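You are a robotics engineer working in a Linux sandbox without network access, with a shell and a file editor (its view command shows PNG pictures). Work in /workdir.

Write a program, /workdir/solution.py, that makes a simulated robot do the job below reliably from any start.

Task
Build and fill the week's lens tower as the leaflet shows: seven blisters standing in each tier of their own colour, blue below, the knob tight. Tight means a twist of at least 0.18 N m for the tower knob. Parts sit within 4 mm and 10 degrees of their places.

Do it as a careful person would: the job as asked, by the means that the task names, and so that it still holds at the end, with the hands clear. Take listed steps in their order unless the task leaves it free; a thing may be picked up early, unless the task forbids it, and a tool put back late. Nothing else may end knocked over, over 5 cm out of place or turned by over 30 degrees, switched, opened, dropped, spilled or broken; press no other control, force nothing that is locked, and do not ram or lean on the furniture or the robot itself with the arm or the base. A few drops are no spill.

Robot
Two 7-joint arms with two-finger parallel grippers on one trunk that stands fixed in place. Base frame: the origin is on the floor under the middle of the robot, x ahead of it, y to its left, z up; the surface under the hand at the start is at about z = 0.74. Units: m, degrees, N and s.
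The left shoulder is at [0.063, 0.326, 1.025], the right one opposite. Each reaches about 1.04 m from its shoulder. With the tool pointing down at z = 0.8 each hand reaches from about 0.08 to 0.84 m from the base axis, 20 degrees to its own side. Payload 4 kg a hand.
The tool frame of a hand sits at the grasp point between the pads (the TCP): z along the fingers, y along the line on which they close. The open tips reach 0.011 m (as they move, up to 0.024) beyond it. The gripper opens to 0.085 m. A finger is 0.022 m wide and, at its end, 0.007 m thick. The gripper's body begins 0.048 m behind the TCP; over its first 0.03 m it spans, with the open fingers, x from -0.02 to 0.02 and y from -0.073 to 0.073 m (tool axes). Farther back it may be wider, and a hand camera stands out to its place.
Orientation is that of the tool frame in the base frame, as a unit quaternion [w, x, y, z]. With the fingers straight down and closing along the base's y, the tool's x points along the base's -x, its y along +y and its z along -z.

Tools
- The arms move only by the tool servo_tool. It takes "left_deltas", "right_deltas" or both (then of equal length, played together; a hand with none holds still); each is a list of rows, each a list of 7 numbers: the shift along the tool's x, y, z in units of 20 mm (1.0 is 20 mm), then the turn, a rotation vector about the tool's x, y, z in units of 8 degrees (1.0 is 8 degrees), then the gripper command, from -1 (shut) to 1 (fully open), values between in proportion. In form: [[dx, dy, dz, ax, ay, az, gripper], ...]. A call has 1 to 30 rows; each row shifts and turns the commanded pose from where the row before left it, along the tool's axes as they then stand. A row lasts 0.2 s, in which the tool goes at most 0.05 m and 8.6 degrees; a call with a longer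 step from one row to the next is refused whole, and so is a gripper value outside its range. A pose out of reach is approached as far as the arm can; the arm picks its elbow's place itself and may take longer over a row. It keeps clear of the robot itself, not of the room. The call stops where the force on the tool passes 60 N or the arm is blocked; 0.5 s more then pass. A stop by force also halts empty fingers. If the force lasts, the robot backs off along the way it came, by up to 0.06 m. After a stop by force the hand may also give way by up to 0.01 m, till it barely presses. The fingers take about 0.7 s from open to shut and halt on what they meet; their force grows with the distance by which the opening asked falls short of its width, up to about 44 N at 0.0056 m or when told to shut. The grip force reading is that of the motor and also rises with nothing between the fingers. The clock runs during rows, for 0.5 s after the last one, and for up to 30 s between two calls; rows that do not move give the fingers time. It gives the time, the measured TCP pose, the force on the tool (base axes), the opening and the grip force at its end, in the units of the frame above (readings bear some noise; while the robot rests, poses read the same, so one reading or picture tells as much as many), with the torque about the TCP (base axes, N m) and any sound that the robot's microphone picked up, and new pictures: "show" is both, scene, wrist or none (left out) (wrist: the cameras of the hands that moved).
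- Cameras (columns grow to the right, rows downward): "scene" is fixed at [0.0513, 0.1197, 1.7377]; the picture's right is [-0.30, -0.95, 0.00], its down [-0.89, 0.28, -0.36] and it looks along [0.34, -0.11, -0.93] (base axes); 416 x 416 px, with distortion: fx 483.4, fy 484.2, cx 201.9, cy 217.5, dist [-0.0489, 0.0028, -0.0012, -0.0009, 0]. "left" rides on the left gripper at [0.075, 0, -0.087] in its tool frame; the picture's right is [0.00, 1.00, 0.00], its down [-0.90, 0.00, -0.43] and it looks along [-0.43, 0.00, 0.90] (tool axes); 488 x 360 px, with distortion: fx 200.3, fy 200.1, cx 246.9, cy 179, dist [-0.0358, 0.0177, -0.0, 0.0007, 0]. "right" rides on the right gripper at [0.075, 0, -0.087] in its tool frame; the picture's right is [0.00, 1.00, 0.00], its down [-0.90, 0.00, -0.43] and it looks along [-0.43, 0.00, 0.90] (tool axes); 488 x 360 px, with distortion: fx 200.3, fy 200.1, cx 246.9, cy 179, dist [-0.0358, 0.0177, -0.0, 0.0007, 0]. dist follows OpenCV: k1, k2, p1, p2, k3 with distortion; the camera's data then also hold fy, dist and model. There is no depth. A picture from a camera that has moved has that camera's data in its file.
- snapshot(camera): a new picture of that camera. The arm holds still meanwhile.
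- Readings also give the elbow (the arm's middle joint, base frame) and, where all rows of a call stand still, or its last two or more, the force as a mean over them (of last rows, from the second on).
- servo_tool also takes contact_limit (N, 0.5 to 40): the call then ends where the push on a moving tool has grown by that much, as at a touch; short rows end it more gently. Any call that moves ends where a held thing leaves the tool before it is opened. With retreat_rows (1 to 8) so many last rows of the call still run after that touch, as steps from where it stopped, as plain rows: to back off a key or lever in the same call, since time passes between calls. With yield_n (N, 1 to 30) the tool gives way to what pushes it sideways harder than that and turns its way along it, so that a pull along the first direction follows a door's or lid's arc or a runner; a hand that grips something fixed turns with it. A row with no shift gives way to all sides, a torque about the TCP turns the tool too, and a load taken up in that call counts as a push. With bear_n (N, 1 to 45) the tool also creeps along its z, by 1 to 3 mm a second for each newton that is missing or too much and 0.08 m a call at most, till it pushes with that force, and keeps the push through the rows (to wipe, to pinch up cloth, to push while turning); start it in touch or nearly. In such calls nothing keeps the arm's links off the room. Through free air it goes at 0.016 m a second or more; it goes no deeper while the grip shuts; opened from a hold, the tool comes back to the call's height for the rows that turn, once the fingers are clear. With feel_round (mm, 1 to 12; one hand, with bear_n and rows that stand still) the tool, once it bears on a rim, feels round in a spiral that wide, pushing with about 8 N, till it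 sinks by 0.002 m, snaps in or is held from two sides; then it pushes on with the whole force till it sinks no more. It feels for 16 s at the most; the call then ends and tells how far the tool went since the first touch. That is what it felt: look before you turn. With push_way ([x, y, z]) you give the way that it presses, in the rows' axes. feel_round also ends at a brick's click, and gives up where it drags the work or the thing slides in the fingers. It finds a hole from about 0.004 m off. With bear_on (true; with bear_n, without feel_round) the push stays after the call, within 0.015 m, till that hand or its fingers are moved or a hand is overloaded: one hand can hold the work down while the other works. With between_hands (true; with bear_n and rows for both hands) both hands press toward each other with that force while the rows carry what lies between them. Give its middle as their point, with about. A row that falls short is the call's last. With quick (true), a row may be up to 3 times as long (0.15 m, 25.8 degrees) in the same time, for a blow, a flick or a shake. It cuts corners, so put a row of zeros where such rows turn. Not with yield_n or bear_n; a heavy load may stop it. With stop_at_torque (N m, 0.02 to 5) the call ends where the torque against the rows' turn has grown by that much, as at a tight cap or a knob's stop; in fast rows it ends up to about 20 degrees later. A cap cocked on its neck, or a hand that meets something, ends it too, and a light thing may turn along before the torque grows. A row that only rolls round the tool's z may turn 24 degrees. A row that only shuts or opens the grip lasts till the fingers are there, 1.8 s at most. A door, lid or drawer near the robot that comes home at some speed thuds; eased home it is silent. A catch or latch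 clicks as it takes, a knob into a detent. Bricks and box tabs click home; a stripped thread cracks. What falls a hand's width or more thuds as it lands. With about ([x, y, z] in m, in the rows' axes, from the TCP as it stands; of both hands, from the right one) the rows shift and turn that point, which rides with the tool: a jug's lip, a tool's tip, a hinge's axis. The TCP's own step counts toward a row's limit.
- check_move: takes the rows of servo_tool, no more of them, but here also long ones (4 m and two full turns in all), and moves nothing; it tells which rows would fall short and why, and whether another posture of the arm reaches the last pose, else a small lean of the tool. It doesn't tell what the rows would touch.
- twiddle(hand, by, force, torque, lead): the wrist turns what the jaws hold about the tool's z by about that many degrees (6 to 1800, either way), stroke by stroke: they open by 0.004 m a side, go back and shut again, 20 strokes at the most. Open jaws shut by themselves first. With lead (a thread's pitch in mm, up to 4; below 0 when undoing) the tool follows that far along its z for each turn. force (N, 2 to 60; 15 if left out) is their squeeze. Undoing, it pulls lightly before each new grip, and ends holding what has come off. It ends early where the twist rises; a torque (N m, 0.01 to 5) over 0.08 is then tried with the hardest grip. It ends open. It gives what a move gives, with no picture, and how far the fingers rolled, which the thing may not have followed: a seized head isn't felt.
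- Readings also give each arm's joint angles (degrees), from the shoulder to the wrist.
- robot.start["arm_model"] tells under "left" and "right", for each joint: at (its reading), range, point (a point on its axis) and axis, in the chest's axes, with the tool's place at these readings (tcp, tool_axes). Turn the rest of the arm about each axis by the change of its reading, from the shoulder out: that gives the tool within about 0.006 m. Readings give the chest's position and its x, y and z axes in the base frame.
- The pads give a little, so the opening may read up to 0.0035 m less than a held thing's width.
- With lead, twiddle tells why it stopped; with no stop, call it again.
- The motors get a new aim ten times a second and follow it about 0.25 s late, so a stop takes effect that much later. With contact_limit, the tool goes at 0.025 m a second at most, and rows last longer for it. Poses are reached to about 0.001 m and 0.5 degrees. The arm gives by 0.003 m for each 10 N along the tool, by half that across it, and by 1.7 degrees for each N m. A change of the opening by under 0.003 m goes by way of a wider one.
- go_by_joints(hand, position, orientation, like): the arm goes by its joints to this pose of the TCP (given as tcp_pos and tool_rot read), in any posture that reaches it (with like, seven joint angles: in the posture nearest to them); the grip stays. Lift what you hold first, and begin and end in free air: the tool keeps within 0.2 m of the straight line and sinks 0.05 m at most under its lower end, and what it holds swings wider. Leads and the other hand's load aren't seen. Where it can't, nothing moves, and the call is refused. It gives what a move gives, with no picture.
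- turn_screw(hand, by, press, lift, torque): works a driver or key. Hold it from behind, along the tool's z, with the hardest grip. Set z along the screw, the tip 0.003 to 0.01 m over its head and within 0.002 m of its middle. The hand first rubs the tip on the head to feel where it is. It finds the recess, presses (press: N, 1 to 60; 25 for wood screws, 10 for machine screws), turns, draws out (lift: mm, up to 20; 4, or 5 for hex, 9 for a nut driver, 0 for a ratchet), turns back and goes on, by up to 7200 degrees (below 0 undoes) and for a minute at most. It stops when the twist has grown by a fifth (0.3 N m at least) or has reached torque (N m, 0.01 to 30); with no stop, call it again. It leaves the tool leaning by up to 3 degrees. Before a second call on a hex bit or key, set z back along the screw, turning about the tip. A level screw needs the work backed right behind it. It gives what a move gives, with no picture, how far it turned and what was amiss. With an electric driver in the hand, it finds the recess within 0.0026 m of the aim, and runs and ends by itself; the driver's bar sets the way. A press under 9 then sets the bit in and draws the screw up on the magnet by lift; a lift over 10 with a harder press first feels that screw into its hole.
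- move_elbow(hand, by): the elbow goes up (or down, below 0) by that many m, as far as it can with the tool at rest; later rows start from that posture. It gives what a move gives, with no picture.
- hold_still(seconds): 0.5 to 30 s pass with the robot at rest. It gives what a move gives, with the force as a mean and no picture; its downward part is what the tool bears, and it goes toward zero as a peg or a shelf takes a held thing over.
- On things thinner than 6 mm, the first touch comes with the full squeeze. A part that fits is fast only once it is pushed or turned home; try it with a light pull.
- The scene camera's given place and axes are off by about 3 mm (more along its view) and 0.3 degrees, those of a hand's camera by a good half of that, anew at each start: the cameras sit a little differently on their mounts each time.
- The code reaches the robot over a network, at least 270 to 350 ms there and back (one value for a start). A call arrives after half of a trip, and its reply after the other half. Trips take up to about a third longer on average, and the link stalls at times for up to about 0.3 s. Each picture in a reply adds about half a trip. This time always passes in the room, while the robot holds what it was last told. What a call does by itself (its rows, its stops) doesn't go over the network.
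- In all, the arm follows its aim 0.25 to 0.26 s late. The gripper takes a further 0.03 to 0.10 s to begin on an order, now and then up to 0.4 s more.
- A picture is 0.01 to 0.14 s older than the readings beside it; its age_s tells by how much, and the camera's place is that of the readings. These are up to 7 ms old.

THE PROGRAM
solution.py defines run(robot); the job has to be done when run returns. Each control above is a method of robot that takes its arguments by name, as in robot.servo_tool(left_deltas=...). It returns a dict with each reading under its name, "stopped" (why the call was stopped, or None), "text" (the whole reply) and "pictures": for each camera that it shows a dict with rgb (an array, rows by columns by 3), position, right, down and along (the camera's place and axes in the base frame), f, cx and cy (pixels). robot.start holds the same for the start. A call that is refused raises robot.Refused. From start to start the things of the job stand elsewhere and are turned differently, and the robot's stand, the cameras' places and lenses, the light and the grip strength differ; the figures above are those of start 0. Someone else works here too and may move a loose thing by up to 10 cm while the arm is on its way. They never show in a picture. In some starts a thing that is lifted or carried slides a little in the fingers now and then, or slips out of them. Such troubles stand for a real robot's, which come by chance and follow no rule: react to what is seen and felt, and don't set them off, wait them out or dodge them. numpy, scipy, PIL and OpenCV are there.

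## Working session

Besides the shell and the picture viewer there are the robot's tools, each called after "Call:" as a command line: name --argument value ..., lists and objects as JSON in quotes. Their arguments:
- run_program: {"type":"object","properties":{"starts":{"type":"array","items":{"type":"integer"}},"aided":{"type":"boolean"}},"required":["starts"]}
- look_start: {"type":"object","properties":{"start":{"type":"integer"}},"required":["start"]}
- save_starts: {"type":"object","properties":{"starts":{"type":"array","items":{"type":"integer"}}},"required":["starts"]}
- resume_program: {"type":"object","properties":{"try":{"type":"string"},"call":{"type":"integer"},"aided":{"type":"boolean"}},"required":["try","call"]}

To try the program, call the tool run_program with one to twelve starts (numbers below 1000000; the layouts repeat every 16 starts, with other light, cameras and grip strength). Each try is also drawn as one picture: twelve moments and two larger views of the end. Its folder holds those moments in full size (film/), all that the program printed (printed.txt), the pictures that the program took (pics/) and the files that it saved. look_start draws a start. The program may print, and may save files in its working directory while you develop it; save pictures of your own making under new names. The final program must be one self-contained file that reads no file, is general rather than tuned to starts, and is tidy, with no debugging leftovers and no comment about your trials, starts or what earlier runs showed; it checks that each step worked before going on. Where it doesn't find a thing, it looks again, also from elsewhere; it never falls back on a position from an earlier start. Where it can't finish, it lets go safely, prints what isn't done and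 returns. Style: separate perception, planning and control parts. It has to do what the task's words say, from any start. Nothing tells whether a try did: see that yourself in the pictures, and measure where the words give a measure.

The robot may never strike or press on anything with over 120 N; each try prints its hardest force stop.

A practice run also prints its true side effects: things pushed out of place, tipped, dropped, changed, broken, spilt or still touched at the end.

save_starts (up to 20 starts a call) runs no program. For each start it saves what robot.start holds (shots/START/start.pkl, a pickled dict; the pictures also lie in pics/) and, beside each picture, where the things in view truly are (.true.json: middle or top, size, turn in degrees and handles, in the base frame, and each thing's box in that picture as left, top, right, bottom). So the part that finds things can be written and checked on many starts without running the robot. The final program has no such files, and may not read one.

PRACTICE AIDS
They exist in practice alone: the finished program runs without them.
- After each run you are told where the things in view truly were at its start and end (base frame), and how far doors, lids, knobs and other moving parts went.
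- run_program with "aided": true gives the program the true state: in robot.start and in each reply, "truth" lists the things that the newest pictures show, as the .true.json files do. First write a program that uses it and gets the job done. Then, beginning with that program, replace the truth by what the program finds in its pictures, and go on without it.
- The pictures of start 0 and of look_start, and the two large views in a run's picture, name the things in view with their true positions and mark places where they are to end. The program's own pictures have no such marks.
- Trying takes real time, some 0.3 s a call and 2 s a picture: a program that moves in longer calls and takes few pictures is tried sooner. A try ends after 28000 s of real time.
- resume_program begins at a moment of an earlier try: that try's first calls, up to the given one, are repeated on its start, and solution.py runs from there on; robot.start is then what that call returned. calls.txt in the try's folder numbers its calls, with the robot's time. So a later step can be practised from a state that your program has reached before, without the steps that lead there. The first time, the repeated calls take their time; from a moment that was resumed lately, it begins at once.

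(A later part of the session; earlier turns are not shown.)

```bash
cd /workdir; cat src/d_stray.py src/d_search.py
```

```text
# ======================================================================================
# Perception: finding a part that has fallen, however it lies
# ======================================================================================

BODY, LABEL, EITHER = range(3)


def covered(view, solids, margin=2):
    """1 in the pixels on which the solids stand."""
    mask = np.zeros(view.rgb.shape[:2], np.uint8)
    for solid in solids:
        corners = solid.corners()
        if (carry(inverse(view.camera), corners)[:, 2] > 0.01).all():
            cv2.fillConvexPoly(mask, cv2.convexHull(np.round(view.project(corners)).astype(np.int32)), 1)
    return cv2.dilate(mask, np.ones((2 * margin + 1,) * 2, np.uint8)).astype(np.float32)


class Evidence:
    """How far each pixel of a view speaks for the body or the label of a missing part."""

    def __init__(self, view, colour, others):
        body = {'white': view.colours['white'] + view.colours['dark'],
                'dark': view.colours['black']}.get(colour, view.colours[colour])
        label = view.colours['label']
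        known_grey = covered(view, [solid for other in others if other.shape not in (TIER, RACK)
                                    for solid in other.solids()])
        known_body = covered(view, [solid for other in others if other.colour == colour or other.shape is LEAFLET
                                    for solid in other.solids()], 3)
        if colour == 'white':
            known_body = known_grey
        body, label = (body * (1 - known_body) - 0.6 * (1 - body),
                       label * (1 - known_grey) - 0.15 * (1 - label) - 0.6 * body)
        self.view = view
        self.sharp = np.dstack([body, label, np.maximum(body, label)]) * view.open_sight[..., None]
        self.blurred = cv2.GaussianBlur(self.sharp, (0, 0), 2)
        self.hint = np.maximum(np.maximum(body, label * known_body * (colour != 'dark')), 0) * view.open_sight


def surface(shape):
    """Points on a part's outside, their normals times their areas, and what each looks like."""
    solids = shape.solids(pose())
    spacing = 3.5 * MM if size_of(shape) < 0.04 else 9 * MM
    points, normals = (np.vstack(field) for field in zip(*(solid.skin(spacing) for solid in solids)))
    outside = np.all([solid.distance(points + unit(normals) * 0.1 * MM) > 0 for solid in solids], 0)
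    points, normals = points[outside], normals[outside]
    kinds = np.full(len(points), BODY)
    if isinstance(shape, Blister):
        front = normals[:, 1] < 0
        kinds[front & (np.abs(points[:, 0]) < 7 * MM)] = EITHER
        kinds[front & (points[:, 2] < shape.rail_height)] = LABEL
    return points - UP * shape.height / 2, normals, kinds


def size_of(shape):
    return shape.height / 2 if isinstance(shape, Blister) else shape.radius


def support_for(skin, middles, evidence, sharp=True):
    """For each pose of a part's middle: the evidence on its silhouettes, and their area."""
    points, normals, kinds = skin
    axes = middles[:, :3, :3].astype(np.float32)
    placed = points.astype(np.float32) @ axes.transpose(0, 2, 1) + middles[:, None, :3, 3].astype(np.float32)
    total, area = np.zeros(len(middles)), np.zeros(len(middles))
    for item in evidence:
        sight = np.einsum('nij,ni->nj', axes, unit(item.view.eye - middles[:, :3, 3]))
        weight = np.maximum(sight @ normals.T, 0)
        facing = np.nonzero(weight)
        pixels = np.zeros((*weight.shape, 2), np.float32)
        pixels[facing] = item.view.project(placed[facing])
        values = item.view.at(pixels, item.sharp if sharp else item.blurred)[:, np.arange(len(kinds)), kinds]
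        total += (weight * values).sum(1)
        area += weight.sum(1)
    sunk = np.maximum(TABLE_TOP - placed[..., 2].min(1), 0)
    on_its_head = soft(-middles[:, 2, 2], 0.7, 0.9) * (kinds != BODY).any()
    return total - area * (sunk / 0.02 + 0.3 * on_its_head), area


def likely_spots(shape, evidence, near, span, most=3):
    """The points in space, near a place, at which all the views show something unexplained."""
    size = size_of(shape)
    steps = np.arange(-span, span, size / 5)
    grid = np.array(list(product(near[0] + steps, near[1] + steps, np.arange(MAT_TOP, 0.93, size / 4))))
    votes, counts = np.zeros(len(grid)), np.zeros(len(grid))
    for item in evidence:
        view = item.view
        blur = 0.4 * size * view.focal[0] / np.linalg.norm(view.eye - (*near[:2], MAT_TOP))
        pixels = view.project(grid).reshape(len(steps), -1, 2)
        seen = view.at(pixels, view.open_sight).ravel()
        votes += seen * np.sqrt(view.at(pixels, cv2.GaussianBlur(item.hint, (0, 0), blur)).ravel())
        counts += seen
    votes /= np.maximum(counts, min(len(evidence), 2.5))
    spots = []
    while len(spots) < most and votes.max() > 0.3:
        spots.append(grid[votes.argmax()])
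        votes[np.linalg.norm(grid - spots[-1], axis=1) < 1.3 * size] = 0
    return spots


def dome_contrast(middle, views):
    """Above 0 where the back of a blister is rougher at its dome than at its top, as it should be."""
    patch = np.array(list(product(np.arange(-10, 11), [-1.6], np.arange(6, 20)))) * MM
    contrast = 0.0
    for view in views:
        facing = max(unit(view.eye - place(middle)) @ middle[:3, 1] - 0.3, 0)
        dome, top = (np.log(view.at(view.project(carry(middle, patch * (1, 1, end)))[None]) @ LIGHT + 0.05).std()
                     for end in (-1, 1))
        contrast += facing * (dome - top) / (dome + top + 1e-6)
    return contrast


def climb(skin, middles, evidence, size, random, first_stage=0):
    """Improves each pose by trial, in ever smaller steps, and drops the worse ones on the way."""
    for keep, reach, sharp in ((48, 1.0, False), (24, 0.6, False), (12, 0.35, True), (6, 0.15, True))[first_stage:]:
        middles = middles[:keep]
        for _ in range(3):
            steps = random.normal(size=(len(middles), 1200 // keep, 6)) * reach * np.repeat([0.13 * size, 0.17], 3)
            steps[:, 0] = 0
            tries = (middles[:, None] @ nudges(steps.reshape(-1, 6)).reshape(*steps.shape[:2], 4, 4))
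            scores = support_for(skin, tries.reshape(-1, 4, 4), evidence, sharp)[0].reshape(steps.shape[:2])
            middles = tries[np.arange(len(tries)), scores.argmax(1)][np.argsort(-scores.max(1))]
    return middles[0]


def rough_poses(shape, colour, views, others, near, span):
    """Yields (agreement, pose) for the part at each spot that looks like it."""
    evidence = [Evidence(view, colour, others) for view in views]
    skin, size, random = surface(shape), size_of(shape), np.random.default_rng(0)
    for spot in likely_spots(shape, evidence, near, span):
        middles = np.tile(np.eye(4), (5000, 1, 1))
        middles[:, :3, :3] = Rotation.from_quat(random.normal(size=(len(middles), 4))).as_matrix()
        middles[:, :3, 3] = spot + random.normal(size=(len(middles), 3)) * size / 4
        scores = support_for(skin, middles, evidence, sharp=False)[0]
        best = climb(skin, middles[np.argsort(-scores)], evidence, size, random)
        if shape is BLISTER and best[2, 2] < 0.7 and dome_contrast(best, views) < -0.2:
            best = climb(skin, (best @ turn('y', 180))[None], evidence, size, random, 2)
        if shape is not BLISTER and best[2, 2] < 0:
            best = best @ turn('x', 180)
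        (total,), (area,) = support_for(skin, best[None], evidence)
        yield total / area, best @ shift(z=-shape.height / 2)


def squared_up(frame, shape, within):
    """The pose turned about its middle so that its steepest axis is plumb, if it nearly is."""
    axis = frame[:3, np.abs(frame[2, :3]).argmax()]
    axis = axis * np.sign(axis[2])
    if axis[2] < np.cos(np.radians(within)):
        return frame
    middle = pose(carry(frame, UP * shape.height / 2))
    swing = unit(np.cross(axis, UP)) * np.arccos(min(axis[2], 1))
    return middle @ nudge(np.r_[0, 0, 0, swing]) @ inverse(middle) @ frame


def standing_blister(frame, views, solids):
    """The fit of a blister that stands near `frame` in a rack or on the mat or the table."""
    top = carry(frame, UP * 35 * MM)
    guesses = [upright((*top[:2], level), heading(frame)) for level in (RACK_FLOOR, MAT_TOP, TABLE_TOP)]
    guess = search_shape(SUNK_BLISTER, guesses, views, 4 * MM, MM, solids)[0][1]
    return fit_level(SUNK_BLISTER, guess, views, solids)


def find_fallen(shape, colour, views, others, near, span):
    """Gives the pose of a part in any attitude, and whether it stands as it should; or None."""
    solids = [solid for other in others if other.shape is not RACK for solid in other.solids()]
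    for agreement, rough in rough_poses(shape, colour, views, others, near, span):
        if shape is TIER:
            rough = search_shape(TIER, [rough @ turn('z', yaw) for yaw in np.arange(0, DAY_ANGLE, 4)],
                                 views, 4 * MM, solids=solids)[0][1]
        doubt = (*[0.1 * size_of(shape)] * 3, 5, 5, 5 if shape in (BLISTER, TIER) else 1e-3)
        fit = fit_shape(shape, rough, views, doubt, solids, (3, 2, 1.5) if shape is BLISTER else (6, 4, 2, 1.5))
        note('fallen? %.2f share %.2f' % (agreement, fit.share), brief(rough), brief(fit.pose))  #D
        if agreement < 0.25 or (fit.share < 0.3 and agreement < 0.55):
            continue
        if shape is BLISTER and tilt(fit.pose) < 15:
            standing = standing_blister(fit.pose, views, solids)
            note('standing? %.2f' % standing.share, brief(standing.pose))  #D
            if standing.share > max(0.55, fit.share - 0.1):
                return standing.pose, True
        return squared_up(fit.pose if fit.share > 0.45 else rough, shape, 5), False
    return None

# ======================================================================================
# Perception: finding the parts on the table
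# ======================================================================================

CELL = 2.5 * MM
GRID = np.stack(np.meshgrid(np.arange(0.12, 0.88, CELL), np.arange(-0.62, 0.62, CELL), indexing='ij'), -1)


class Overhead:
    """A view's colours laid out on a level plane, as a map seen from above."""

    def __init__(self, view, height):
        spots = np.dstack([GRID, np.full(GRID.shape[:2], height)])[::4, ::4]
        rows, columns = np.indices(GRID.shape[:2], np.float32) / 4
        self.view = view
        self.pixels = cv2.remap(view.project(spots).astype(np.float32), columns, rows, cv2.INTER_LINEAR,
                                borderMode=cv2.BORDER_REPLICATE)
        self.seen = view.at(self.pixels, view.open_sight)

    def ring(self, colour, inner, outer):
        """The mean of a colour in a ring round each cell, and the share of that ring in sight."""
        cells = np.arange(-int(outer / CELL), int(outer / CELL) + 1) * CELL
        span = np.hypot(*np.meshgrid(cells, cells))
        ring = ((span >= inner) & (span <= outer)).astype(np.float32)
        shade = self.view.at(self.pixels, self.view.colours[colour]) * self.seen
        total, share = (cv2.filter2D(image, -1, ring / ring.sum(), borderType=cv2.BORDER_CONSTANT)
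                        for image in (shade, self.seen))
        return total / np.maximum(share, 0.05), share


def disc_likeness(plan, colour, radius):
    inside, inside_seen = plan.ring(colour, 0, radius)
    beyond, beyond_seen = plan.ring(colour, radius + 6 * MM, radius + 16 * MM)
    wood, _ = plan.ring('wood', radius + 6 * MM, radius + 16 * MM)
    return (np.maximum(inside - 0.8 * beyond, 0) * soft(wood, 0.1, 0.5),
            soft(np.minimum(inside_seen, beyond_seen), 0.4, 1.0))


def spacer_likeness(plan):
    rim, _ = plan.ring('light', 10 * MM, 15 * MM)
    bore, _ = plan.ring('light', 0, 8 * MM)
    beyond, seen = plan.ring('light', 20 * MM, 28 * MM)
    wood, _ = plan.ring('wood', 20 * MM, 28 * MM)
    return (np.sqrt(soft(rim - beyond, 0, 0.6) * soft(rim - bore, -0.05, 0.6)) * soft(wood, 0.2, 0.6),
            soft(seen, 0.6, 1.0))


def blister_likeness(plan, colour):
    inside, seen = plan.ring(colour, 0, 10 * MM)
    wood, _ = plan.ring('wood', 22 * MM, 32 * MM)
    return np.sqrt(np.maximum(inside, 0)) * soft(wood, 0.2, 0.5), soft(seen, 0.7, 1.0)


def likely_places(views, height, likeness, spacing, most, solids, room):
    """The level places that look most like a thing in the views, and have `room` to the solids."""
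    maps = [likeness(Overhead(view, height)) for view in views]
    score = sum(value * weight for value, weight in maps) / np.maximum(sum(weight for _, weight in maps), 0.5)
    places = []
    while len(places) < most and score.max() >= 0.15:
        best = GRID[np.unravel_index(np.argmax(score), score.shape)]
        free = all(solid.distance(np.r_[best, MAT_TOP + 0.01]) > room for solid in solids)
        places += [best] * free
        score[np.hypot(GRID[..., 0] - best[0], GRID[..., 1] - best[1]) < (spacing if free else 0.012)] = 0
    return places


def foot_heading(views, frame):
    """The foot's turn, from the seven day labels; each faces a flat of the post."""
    angles = np.radians(np.arange(0, 360, 1.0))
    spots = np.array([np.c_[r * np.cos(angles), r * np.sin(angles), np.full(len(angles), FOOT.height)]
                      for r in np.arange(62, 69) * MM])
    spots, wave = carry(frame, spots), 0
    for view in views:
        seen = view.sees(spots, FOOT.masks(frame)).all(0)
        if seen.sum() > 100:
            light = np.log(view.at(view.project(spots)) @ LIGHT + 0.05).mean(0)[seen]
            wave += ((light - light.mean()) * np.exp(1j * DAYS * angles[seen])).sum()
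    return np.degrees(np.angle(wave)) / DAYS


def nearest_views(views, position, most):
    """The views that show a place from closest by."""
    point = np.array([[position[0], position[1], MAT_TOP + 0.015]])
    showing = [view for view in views if view.sees(point, margin=25)[0]]
    return sorted(showing, key=lambda view: np.linalg.norm(view.eye - point))[:most]


def resting_guesses(shape, position):
    """The ways in which a part may rest at a place; a small one may lean on the mat's edge."""
    on_mat, on_table = (shift(position[0], position[1], z) for z in (MAT_TOP, TABLE_TOP))
    if shape is TIER:
        return [base @ turn('z', yaw) for base in (on_mat, on_table) for yaw in np.arange(8) * DAY_ANGLE / 8]
    if shape not in (SPACER, KNOB):
        return [on_mat] if shape is FOOT else [on_mat, on_table]
    middle = shift(z=shape.height / 2)
    leaning = [on_mat @ shift(z=-2 * MM) @ middle @ turn('z', way) @ turn('y', 22) @ turn('z', -way)
               @ inverse(middle) for way in range(0, 360, 45)]
    return [on_mat, on_table, *leaning]


def fit_resting(shape, guess, views, solids=()):
    """Fits a part in all its freedoms, then lays it flat where it is nearly so."""
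    small = shape.radius < 0.03
    lean, spin = (8 if small else 3), (5 if shape is TIER else 1e-3)
    fit = fit_shape(shape, guess, views, (4 * MM, 4 * MM, 3 * MM, lean, lean, spin), solids, (4, 3, 2, 1.5))
    if tilt(fit.pose) > (8 if small else 2.5):
        return fit
    x, y, z = place(fit.pose)
    flat = upright((x, y, MAT_TOP if z > (MAT_TOP + TABLE_TOP) / 2 else TABLE_TOP), heading(fit.pose))
    return fit_level(shape, flat, views, solids, (2, 1.5))


def fit_level(shape, guess, views, solids=(), reaches=(4, 2, 1.5)):
    """Fits only where a part stands on its support, and how it is turned."""
    spin = 1e-3 if shape in (FOOT, SPACER, LID, KNOB) else 5
    return fit_shape(shape, guess, views, (4 * MM, 4 * MM, 1e-5, 1e-3, 1e-3, spin), solids, reaches)


def recognise_at(shape, position, views, solids=(), span=9 * MM):
    """Gives (score, fit) for a round part near a place, or None."""
    views = nearest_views(views, position, 4)
    views = [view for view in views if view.mount is views[0].mount][:3]
    if not views:
        return None
    score, guess = search_shape(shape, resting_guesses(shape, position), views, span, solids=solids)[0]
    if score < 0.3:
        return None
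    fit = (fit_level if shape is FOOT else fit_resting)(shape, guess, views, solids)
    note('recognise', type(shape).__name__, len(views), 'score %.2f share %.2f' % (score, fit.share), brief(fit.pose))  #D
    return (score * fit.share, fit) if fit.share > 0.5 else None


def find_round(shape, colour, views, others=(), count=1):
    """The poses of the `count` best round parts of that shape and colour that the views show."""
    small = shape.radius < 0.03
    likeness = spacer_likeness if shape is SPACER else lambda plan: disc_likeness(plan, colour, shape.radius)
    height = MAT_TOP + {SPACER: 0.020, KNOB: 0.008, LID: 0.004}.get(shape, 0.016)
    solids = [solid for other in others for solid in other.solids()]
    places = likely_places(views, height, likeness, 1.8 * shape.radius, count + (4 if small else 1),
                           solids, 0.5 * shape.radius)
    found = [result for result in (recognise_at(shape, at, views, solids) for at in places) if result]
    return [fit.pose for _, fit in sorted(found, key=lambda result: -result[0])[:count]]


def find_leaflet(views, foot):
    guesses = [upright((foot[0, 3] + 0.18, foot[1, 3], TABLE_TOP + 4 * MM), yaw) for yaw in np.arange(-24, 25, 2)]
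    guess = search_shape(LEAFLET, guesses, views, 0.12, 5 * MM)[0][1]
    fit = fit_level(LEAFLET, guess, views)
    return fit.pose if fit.share > 0.5 else None


RACK_FLOOR, RACK_PITCH = MAT_TOP + 4 * MM, 52 * MM


def find_blisters(colour, views, others):
    """The poses of the blisters of that colour that stand in their racks."""
    solids = [solid for other in others for solid in other.solids()]
    places = likely_places(views, RACK_FLOOR + 0.032, lambda plan: blister_likeness(plan, colour),
                           30 * MM, 12, solids, 0.012)
    found = []
    while places and len(found) < DAYS:
        at = places.pop(0)
        near = nearest_views(views, at, 3)
        if not near or any(np.hypot(*(other[:2, 3] - at)) < 0.025 for other in found):
            continue
        for yaws in ((0, 180), np.arange(15, 360, 15)):
            guesses = [upright((*at, RACK_FLOOR), yaw) for yaw in yaws]
            score, guess = search_shape(SUNK_BLISTER, guesses, near, 12 * MM, solids=solids)[0]
            if score < 0.25:
                break
            fit = fit_level(SUNK_BLISTER, guess, near, solids)
            note('blister?', colour, 'score %.2f share %.2f' % (score, fit.share), brief(fit.pose))  #D
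            if score > 0.5 and fit.share > 0.5:
                found.append(fit.pose)
                places = [carry(fit.pose, (0, y, 0))[:2] for y in (-RACK_PITCH, RACK_PITCH)] + places
                break
    return found


def refit_blister(frame, view):
    """The pose of a standing blister close to where it was, whichever way it faces; or None."""
    guess = search_shape(SUNK_BLISTER, [frame, frame @ turn('z', 180)], [view], 7 * MM, MM)[0][1]
    fit = fit_level(SUNK_BLISTER, guess, [view])
    note('refit blister share %.2f' % fit.share, (place(fit.pose) - place(frame)) * 1e3, brief(fit.pose))  #D
    return fit.pose if fit.share > 0.5 else None


def label_contrast(view, frame, colour):
    """How much paler the label of a blister in its slot is than the band above: 1, or 0 with none."""
    across = np.array([-12, -11, -10, -9, 9, 10, 11, 12])
    label, band = (np.array(list(product(xs, [-BLISTER.half_depth / MM], zs))) * MM
                   for xs, zs in ((np.arange(-11, 12, 2), np.arange(19, 26)), (across, np.arange(31, 43))))
    label, band = (np.log(np.maximum(view.at(view.project(carry(frame, points))[None])[0].mean(0), 0) + 0.04)
                   for points in (label, band))
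    return float((band - label) @ {'blue': (-1, 0, 1), 'purple': (0.9, -1.8, 0.9)}[colour])


def fit_on_post(shape, frame, view, solids):
    """Fits a part that should sit on the post at `frame`, leaving its height free."""
    if shape.radius < 0.03:
        return fit_shape(shape, frame, [view], (0.4 * MM, 0.4 * MM, 4 * MM, 1e-3, 1e-3, 1e-3), solids, (6, 4, 2, 1.5))
    yaws, spin = (np.arange(-24, 25, 4), 5) if isinstance(shape, Tier) else ([0], 1e-3)
    guess = search_shape(shape, [frame @ turn('z', yaw) for yaw in yaws], [view], 8 * MM, solids=solids)[0][1]
    return fit_shape(shape, guess, [view], (2 * MM, 2 * MM, 2 * MM, 1e-3, 1e-3, spin), solids)
```

```bash
cd /workdir; cat src/e_planning.py; cat dev/hook.py
```

```text
# ======================================================================================
# Planning
# ======================================================================================

DOWN = pose(rotation=np.diag([-1.0, 1.0, -1.0]))
PAD_HALF = 11 * MM
UPPER_ARM, FOREARM, WRIST = 0.421, 0.314, 0.310
ROW_TURN = 8.0


def attitude(yaw, lean=0.0):
    """The tool pointing down, its camera behind that heading, and leaning toward its camera."""
    return turn('z', yaw) @ turn('y', -lean) @ DOWN


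def look_pose(target, distance, yaw, lean=0.0, slant=10.0):
    """The tool's pose that has `target` in the camera's view, `slant` degrees off the fingers' way."""
    axes = attitude(yaw, lean)
    sight = np.array([-np.sin(np.radians(slant)), 0, np.cos(np.radians(slant))])
    return pose(np.asarray(target) - carry(axes, sight * distance + place(CAMERA_SEAT))) @ axes


def pinch(width, floor, lean):
    """The tool's pose, in a part's frame, that holds it with the pads' lowest edge at `floor`."""
    tip, axes = finger_reach(width), attitude(0, lean)
    touch = carry(axes, (6 * MM * np.sin(np.radians(lean)), 0, tip - 5 * MM))
    lowest = min(carry(axes, (x, 0, tip))[2] for x in (-PAD_HALF, PAD_HALF))
    return shift(-touch[0], 0, floor - lowest) @ axes


def shallow_pinch(width, floor, lean, depth):
    """The same, with the pads reaching only `depth` past the part's middle, toward a table."""
    grip = pinch(width, floor, lean)
    side = np.sign(lean)
    reach = max(side * carry(grip, (x, 0, finger_reach(width)))[0] for x in (-PAD_HALF, PAD_HALF))
    return shift(side * (depth - reach)) @ grip


def hand_points(opening):
    """Points on the skin of the gripper, its camera and the wrist, in the tool's frame."""
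    tip, inner = finger_reach(opening), opening / 2
    xs = np.linspace(-PAD_HALF, PAD_HALF, 5)
    half = [*product(xs, (inner, inner + 8 * MM), (tip, tip - 0.006, tip - 0.012)),
            *product(xs, (inner, inner + 0.015), (tip - 0.02, tip - 0.028, tip - 0.037)),
            *product((-0.02, 0, 0.02), (inner + 0.005, inner + 0.026), (tip - 0.045,)),
            *product((-0.02, 0, 0.02), np.linspace(0, max(0.05, inner + 0.031), 6), (-0.048, -0.063, -0.078))]
    body = [spokes(20) * radius - UP * back for radius, back in (
        (0.046, 0.083), (0.046, 0.095), (0.046, 0.11), (0.046, 0.13), (0.048, 0.17), (0.048, 0.22), (0.055, 0.3))]
    camera = place(CAMERA_SEAT) + np.array(list(product((-0.02, 0, 0.02), (-0.022, 0, 0.022), (-0.03, 0.005))))
    return np.vstack([half, np.array(half) * (1, -1, 1), *body, camera])


def skin_points(shape):
    """Points on the outside of a part, in its own frame."""
    solids = shape.solids(pose())
    return np.vstack([*(solid.corners() for solid in solids), *(solid.skin(0.015)[0] for solid in solids)])


def clearance(tools, points, solids):
    """The least gap between the points, carried through those poses, and the solids."""
    cloud = np.vstack([carry(tool, points) for tool in tools])
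    return min([solid.distance(cloud).min() for solid in solids], default=1.0)


def shoulder(side):
    return np.array([0.063, side * 0.328, 1.025])


def wound_yaws(tool, side, present):
    """The ways to count the tool's heading that keep the last joint in its range, the best first."""
    way = place(tool) - shoulder(side)
    seam = np.degrees(np.arctan2(way[1], way[0]))
    wound = (side * (heading(tool) - seam)) % 360
    counts = [count for count in (wound, wound - 360, wound + 360) if -40 < count < 400]
    counts.sort(key=lambda count: abs(seam + side * count - present) + 1000 * (abs(count - 180) > 192))
    return [seam + side * count for count in counts]


def strain(tool, side):
    """0 for a pose that the arm takes with ease; it grows toward the limits of the joints."""
    wrist = carry(tool, (0, 0, -WRIST))
    span = np.linalg.norm(wrist - shoulder(side))
    way = (wrist - shoulder(side)) / span
    along = np.clip((UPPER_ARM ** 2 - FOREARM ** 2 + span ** 2) / (2 * span), 0, UPPER_ARM)
    elbow = shoulder(side) + along * way + np.sqrt(UPPER_ARM ** 2 - along ** 2) * unit(UP - way[2] * way)
    forearm = unit(wrist - elbow)
    bend = np.degrees(np.arccos(np.clip(forearm @ tool[:3, 2], -1, 1)))
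    offset = place(tool) - shoulder(side)
    seam = abs(wrap(heading(tool) - np.degrees(np.arctan2(offset[1], offset[0]))))
    return float(3 * soft(span, 0.29, 0.24) + 3 * soft(span, 0.67, 0.73) + 2 * soft(bend, 40, 15)
                 + 3 * soft(bend, 98, 117) + soft(seam, 35, 0))


def between(start, start_yaw, end, end_yaw, step, swing=ROW_TURN):
    """Poses a row apart on the straight way from one pose to another."""
    first, last = (turn('z', -yaw)[:3, :3] @ tool[:3, :3] for tool, yaw in ((start, start_yaw), (end, end_yaw)))
    rest = Rotation.from_matrix(first.T @ last).as_rotvec()
    way = place(end) - place(start)
    count = max(1, int(np.ceil(max(np.linalg.norm(way) / step,
                                   (abs(end_yaw - start_yaw) + np.degrees(np.linalg.norm(rest))) / swing))))
    return [upright(place(start) + way * share, start_yaw + (end_yaw - start_yaw) * share)
            @ pose(rotation=first) @ nudge(np.r_[0, 0, 0, rest * share])
            for share in np.arange(1, count + 1) / count]


def at_height(tool, height):
    return shift(z=height - tool[2, 3]) @ tool


def detour(start, end, centre, radius):
    """Level points from start to end that go round a circle instead of through it."""
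    way = np.linspace(start[:2], end[:2], 60) - centre[:2]
    angles = np.unwrap(np.arctan2(way[:, 1], way[:, 0]))
    spans = np.maximum(np.hypot(*way.T), min(radius, *np.hypot(*way[[0, -1]].T)))
    gone = np.r_[0, np.cumsum(np.hypot(np.diff(spans), spans[1:] * np.diff(angles)) + 1e-9)]
    angles, spans = (np.interp(np.linspace(0, gone[-1], 60), gone, values) for values in (angles, spans))
    return centre[:2] + spans[:, None] * np.c_[np.cos(angles), np.sin(angles)]


def plan_route(start, start_yaw, end, end_yaw, points, solids, step, avoid=None):
    """Up, across as low as the solids allow, and down; None if no height is clear.

    With `avoid`, a centre and a radius, the way across goes round that circle.
    """
    track = detour(place(start), place(end), *avoid) if avoid else np.linspace(start[:2, 3], end[:2, 3], 60)
    stretch = max(1, np.hypot(*np.diff(track, axis=0).T).sum() / max(apart(start, end), MM))

    def across(floor, spacing):
        tools = [start, *between(start, start_yaw, end, end_yaw, spacing / stretch)]
        spots = [np.interp(np.linspace(0, 1, len(tools)), np.linspace(0, 1, 60), column) for column in track.T]
        return [pose((x, y, max(tool[2, 3], floor)), tool[:3, :3]) for tool, x, y in zip(tools, *spots)]

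    low, high = sorted((start[2, 3], end[2, 3]))
    for floor in np.r_[np.arange(low, high, 0.02), high + np.arange(0, 0.3, 0.02)]:
        if clearance(across(floor, 0.015), points, solids) > 0.015:
            first, *rest = across(floor, step)
            up = [*between(start, start_yaw, first, start_yaw, step), first] if floor > start[2, 3] else []
            down = [rest[-1], *between(rest[-1], end_yaw, end, end_yaw, step)] if floor > end[2, 3] else []
            return up + rest + down
    return None


class Grip:
    """A way to hold a part: the tool's pose in the part's frame, and the width between the pads.

    The rank is 0 where the part can be built in as it is held, 1 where it can be stood upright
    for a better grip, and 2 where it can only be laid somewhere else.
    """

    def __init__(self, frame, width, rank, spare=0.016):
        self.pose, self.width, self.rank, self.opening = frame, width, rank, width + spare

    def lean(self):
        return 180 - tilt(self.pose)

    def retreat(self, frame):
        """The way out from a part at `frame`: as nearly upward as the pads allow."""
        closing = (frame @ self.pose)[:3, 1]
        return unit(UP - closing[2] * closing)

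    def room(self, frame, solids):
        """The hand's clearance at a part; the finger tips are granted a closer pass than the rest."""
        points, tool = hand_points(self.opening), frame @ self.pose
        tips = points[:, 2] > finger_reach(self.opening) - 0.015
        tools = [pose(self.retreat(frame) * back) @ tool for back in (0, 0.012, 0.025)]
        return min(clearance(tools, points[tips], solids) + 6 * MM, clearance(tools, points[~tips], solids))


def round_grips(shape, seat, tower):
    """Grips across the hub. Low on the post, the hand has to lean to keep clear of the post's top."""
    width = 2 * shape.hub_radius
    floor = shape.height - 13 * MM if shape in (SPACER, KNOB) else shape.deck + 1.5 * MM
    grips = []
    for lean in (0, 10, 18, 26, 34, 45):
        frame = pinch(width, floor, lean)
        gap = clearance([seat @ frame], hand_points(width + 0.004), tower)
        note('lean', lean, 'gap %.1f' % (gap * 1e3))  #D
        grips += [Grip(turn('z', yaw) @ frame, width, int(gap < 4 * MM)) for yaw in range(0, 360, 15)]
    if shape in (SPACER, KNOB):
        grips += [Grip(turn('z', yaw) @ shift(z=shape.height / 2) @ turn('y', -90) @ pinch(width, -6 * MM, 0), width, 2)
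                  for yaw in range(0, 360, 30)]
    return grips


def blister_grips(slot_lean):
    """Grips on the plate above the rails, across the rails, and from end to end."""
    on_plate, width = shift(y=BLISTER.plate / 2 - BLISTER.half_depth), 2 * BLISTER.half_width
    depth = BLISTER.half_depth - 0.8 * MM

    def plate_grip(yaw, lean, rank):
        frame = on_plate @ turn('z', yaw) @ pinch(0, BLISTER.rail_height + 3 * MM, lean)
        return Grip(frame, BLISTER.plate, rank, 0.014)

    grips = [plate_grip(180, slot_lean, 0)]
    grips += [plate_grip(yaw, lean, 1 + (abs(lean) > 50))
              for yaw, lean in product((0, 180), (0, 20, -20, 35, -35, 48, -48, 90, -90))]
    grips += [Grip(turn('z', yaw) @ shallow_pinch(width, 5 * MM, lean, depth), width, 1 + (abs(lean) > 50), 0.011)
              for yaw, lean in product((90, -90), (33, 40, 48, 70, 90, -90))]
    grips += [Grip(shift(z=BLISTER.height / 2) @ turn('x', face) @ turn('z', yaw) @ pinch(BLISTER.height, -depth, 0),
                   BLISTER.height, 2.5, 0.011) for face, yaw in product((90, -90), (0, 180))]
    return grips


def floor_under(part):
    """The table or the mat, whichever a part lies on."""
    lowest = carry(part.pose, skin_points(part.shape))[:, 2].min()
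    return Box(pose(), (-2, -2, 0), (2, 2, MAT_TOP if lowest > MAT_TOP - 3 * MM else TABLE_TOP))


class Scene:
    """What is known of the things on the table. The stack begins with the foot."""

    def __init__(self):
        self.loose, self.fixtures, self.stack, self.mat_points = [], [], [], []

    @property
    def foot(self):
        return self.stack[0]

    def named(self, name):
        return [part for part in self.loose if part.name == name]

    def parts(self, without=None):
        blisters = [Part('blister', BLISTER, tier.colour, tier.pose @ TIER.seat(day))
                    for tier in self.stack for day in tier.filled]
        return [part for part in [*self.loose, *self.fixtures, *self.stack, *blisters]
                if part is not without and part.located]

    def solids(self, without=None):
        return [solid for part in self.parts(without) for solid in part.solids()]

    def next_seat(self):
        """The pose of the next part on the post, turned as the foot is."""
        return self.foot.pose @ shift(z=sum(part.shape.height for part in self.stack))

    def add_to_stack(self, part, frame):
        self.loose.remove(part)
        self.stack.append(part)
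        part.pose, part.located = frame, True
        self.move_tower(frame)

    def move_tower(self, frame):
        """Puts the axis of every part of the stack through that pose."""
        for part in self.stack:
            part.pose = pose((*frame[:2, 3], part.pose[2, 3]), part.pose[:3, :3])

    def free_spots(self, radius, near, most=5):
        """Clear places on the mat for a thing of that radius, the roomiest and nearest first."""
        hull = cv2.convexHull(np.array(self.mat_points)[:, :2].astype(np.float32))
        spots = np.array([(x, y, MAT_TOP + 0.012) for x, y in GRID[::6, ::6].reshape(-1, 2)
                          if cv2.pointPolygonTest(hull, (x, y), True) > min(radius, 0.025)])
        room = np.min([solid.distance(spots) for solid in self.solids()], 0) - radius
        merit = np.minimum(room, 0.06) - 0.1 * np.linalg.norm(spots[:, :2] - near[:2], axis=1) - (room < 0.01)
        chosen = []
        while len(chosen) < most and merit.max() > -0.5:
            chosen.append(spots[merit.argmax(), :2])
            merit[np.linalg.norm(spots[:, :2] - chosen[-1], axis=1) < 0.035] = -1
        return chosen

# ---------------- development hooks ----------------
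import pickle as _pk, traceback as _tb, time as _tm
np.set_printoptions(precision=1, suppress=True, linewidth=200)
_T0 = _tm.time(); _CAP = [1100, 2700]
_S = {'t': 0.0, 'n': 0, 'pic': 0, 'log': [], 'f': None, 'job': None}
def brief(f): return '(%.1f %.1f %.1f y%.1f t%.1f)' % (*(place(f) * 1e3), heading(f), tilt(f))
def note(*a):
    t = '[%d %.0f p%d w%.0f] ' % (_S['n'], _S['t'], _S['pic'], (_tm.time() - _T0) / 60) + ' '.join(str(x) for x in a)
    if _S['f']: _S['f'].write(t + '\n'); _S['f'].flush()
    elif _S.get('echo'): print(t)
class _Proxy:
    def __init__(s, r): s._r = r; s.start = r.start; s.Refused = r.Refused
    def __getattr__(s, name):
        def call(**k):
            _S['n'] += 1
            if _S['n'] > _CAP[0] or _tm.time() - _T0 > _CAP[1]: raise RuntimeError('dev cap')
            k = _S.get('tamper', lambda n, k: k)(name, k)
            try: rep = getattr(s._r, name)(**k)
            except s.Refused as e:
                note('REFUSED', name, str(e)[:300]); _S['log'].append({'name': name, 'args': k, 'refused': str(e)}); raise
            _S['t'] = rep.get('time', _S['t'])
            e = {'name': name, 'args': k, 'reply': {a: b for a, b in rep.items() if a != 'pictures'}, 'pics': {}}
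            for c, p in (rep.get('pictures') or {}).items():
                _S['pic'] += 1
                e['pics'][c] = {**{a: b for a, b in p.items() if a != 'rgb'}, 'no': _S['pic']}
            j = _S['job']
            if e['pics'] and j is not None and k.get('camera') in ('left', 'right'):
                a = j.arms.both[k['camera'] == 'right']
                e['state'] = dict(tool=a.tool, opening=a.opening, mount=a.mount.error.copy(), hold=a.hold if a.load else None, load=a.load.name if a.load else None,
                                  parts=[(p.name, type(p.shape).__name__, p.pose) for p in j.scene.parts()])
            if name == 'check_move' and 'every row' not in rep['text']: note('check', rep['text'][:260].replace('\n', ' '))
            if name in ('twiddle',) or (rep.get('stopped') and ('contact_limit' not in k or 'left the' in rep['stopped'])): note(name, 'stopped', rep.get('stopped'), rep.get('left_tcp_pos'), rep.get('right_tcp_pos'))
            for key in rep:
                if 'sound' in key and rep[key]: note('SOUND', rep[key])
            if e['pics'] and 'truth' in rep and e.get('state') and e['state']['load']:
                F = a.tool @ a.hold; sh = a.load.shape; mid = carry(F, (0, 0, sh.height / 2))
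                T = [t for t in rep['truth'] if a.load.name.split()[-1] in t['name'] and 'centre' in t]
                if T:
                    t = min(T, key=lambda t: np.linalg.norm(np.array(t['centre']) - mid))
                    note('   TRUE hold', a.load.name, F[:3, :3].T @ (np.array(t['centre']) - mid) * 1e3, 'z %.0f' % (F[2, 3] * 1e3), {k: v for k, v in t.items() if k not in ('name', 'centre', 'box', 'handles', 'size', 'foot_top_z')})
            if e['pics'] and 'truth' in rep: _S.setdefault('truths', []).append(rep['truth'])
            _S['log'].append(e)
            return rep
        return call
_init = Builder.__init__
def _init2(self, robot): _init(self, robot); _S['job'] = self
Builder.__init__ = _init2
_identify = Scout.identify
def _identify2(self, part, views, spot):
    found = _identify(self, part, views, spot)
    known = [p.middle() for p in self.scene.parts(without=part) if p.shape is part.shape]
    words = {'lid': 'cover', 'spacer': 'ring'}.get(part.name, part.name).split(); seen = []
    for T in _S.get('truths', [])[-len(views):]:
        for t in T:
            if all(w in t['name'] for w in words) and 'centre' in t and all(np.linalg.norm(np.array(t['centre']) - k) > 0.008 for k in known + seen):
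                c = np.array(t['centre']); seen.append(c)
                note('   TRUE lies', c * 1e3, 'yaw', t.get('yaw'), 'tilt', t.get('tilt'), 'err', found and (carry(found[0], UP * part.shape.height / 2) - c) * 1e3)
    return found
Scout.identify = _identify2
_run = run
_print = print
def print(*a, **k):
    if _S['f']: note('PRINT', *a)
    _print(*a, **k)
def run(robot):
    _S['f'] = open('notes.txt', 'w'); t0 = _tm.process_time()
    try: _run(_Proxy(robot))
    except Exception:
        note(_tb.format_exc()); _print(_tb.format_exc()[-200:])
    note('end cpu %.0f' % (_tm.process_time() - t0))
    _pk.dump(_S['log'], open('log.pkl', 'wb'))
```

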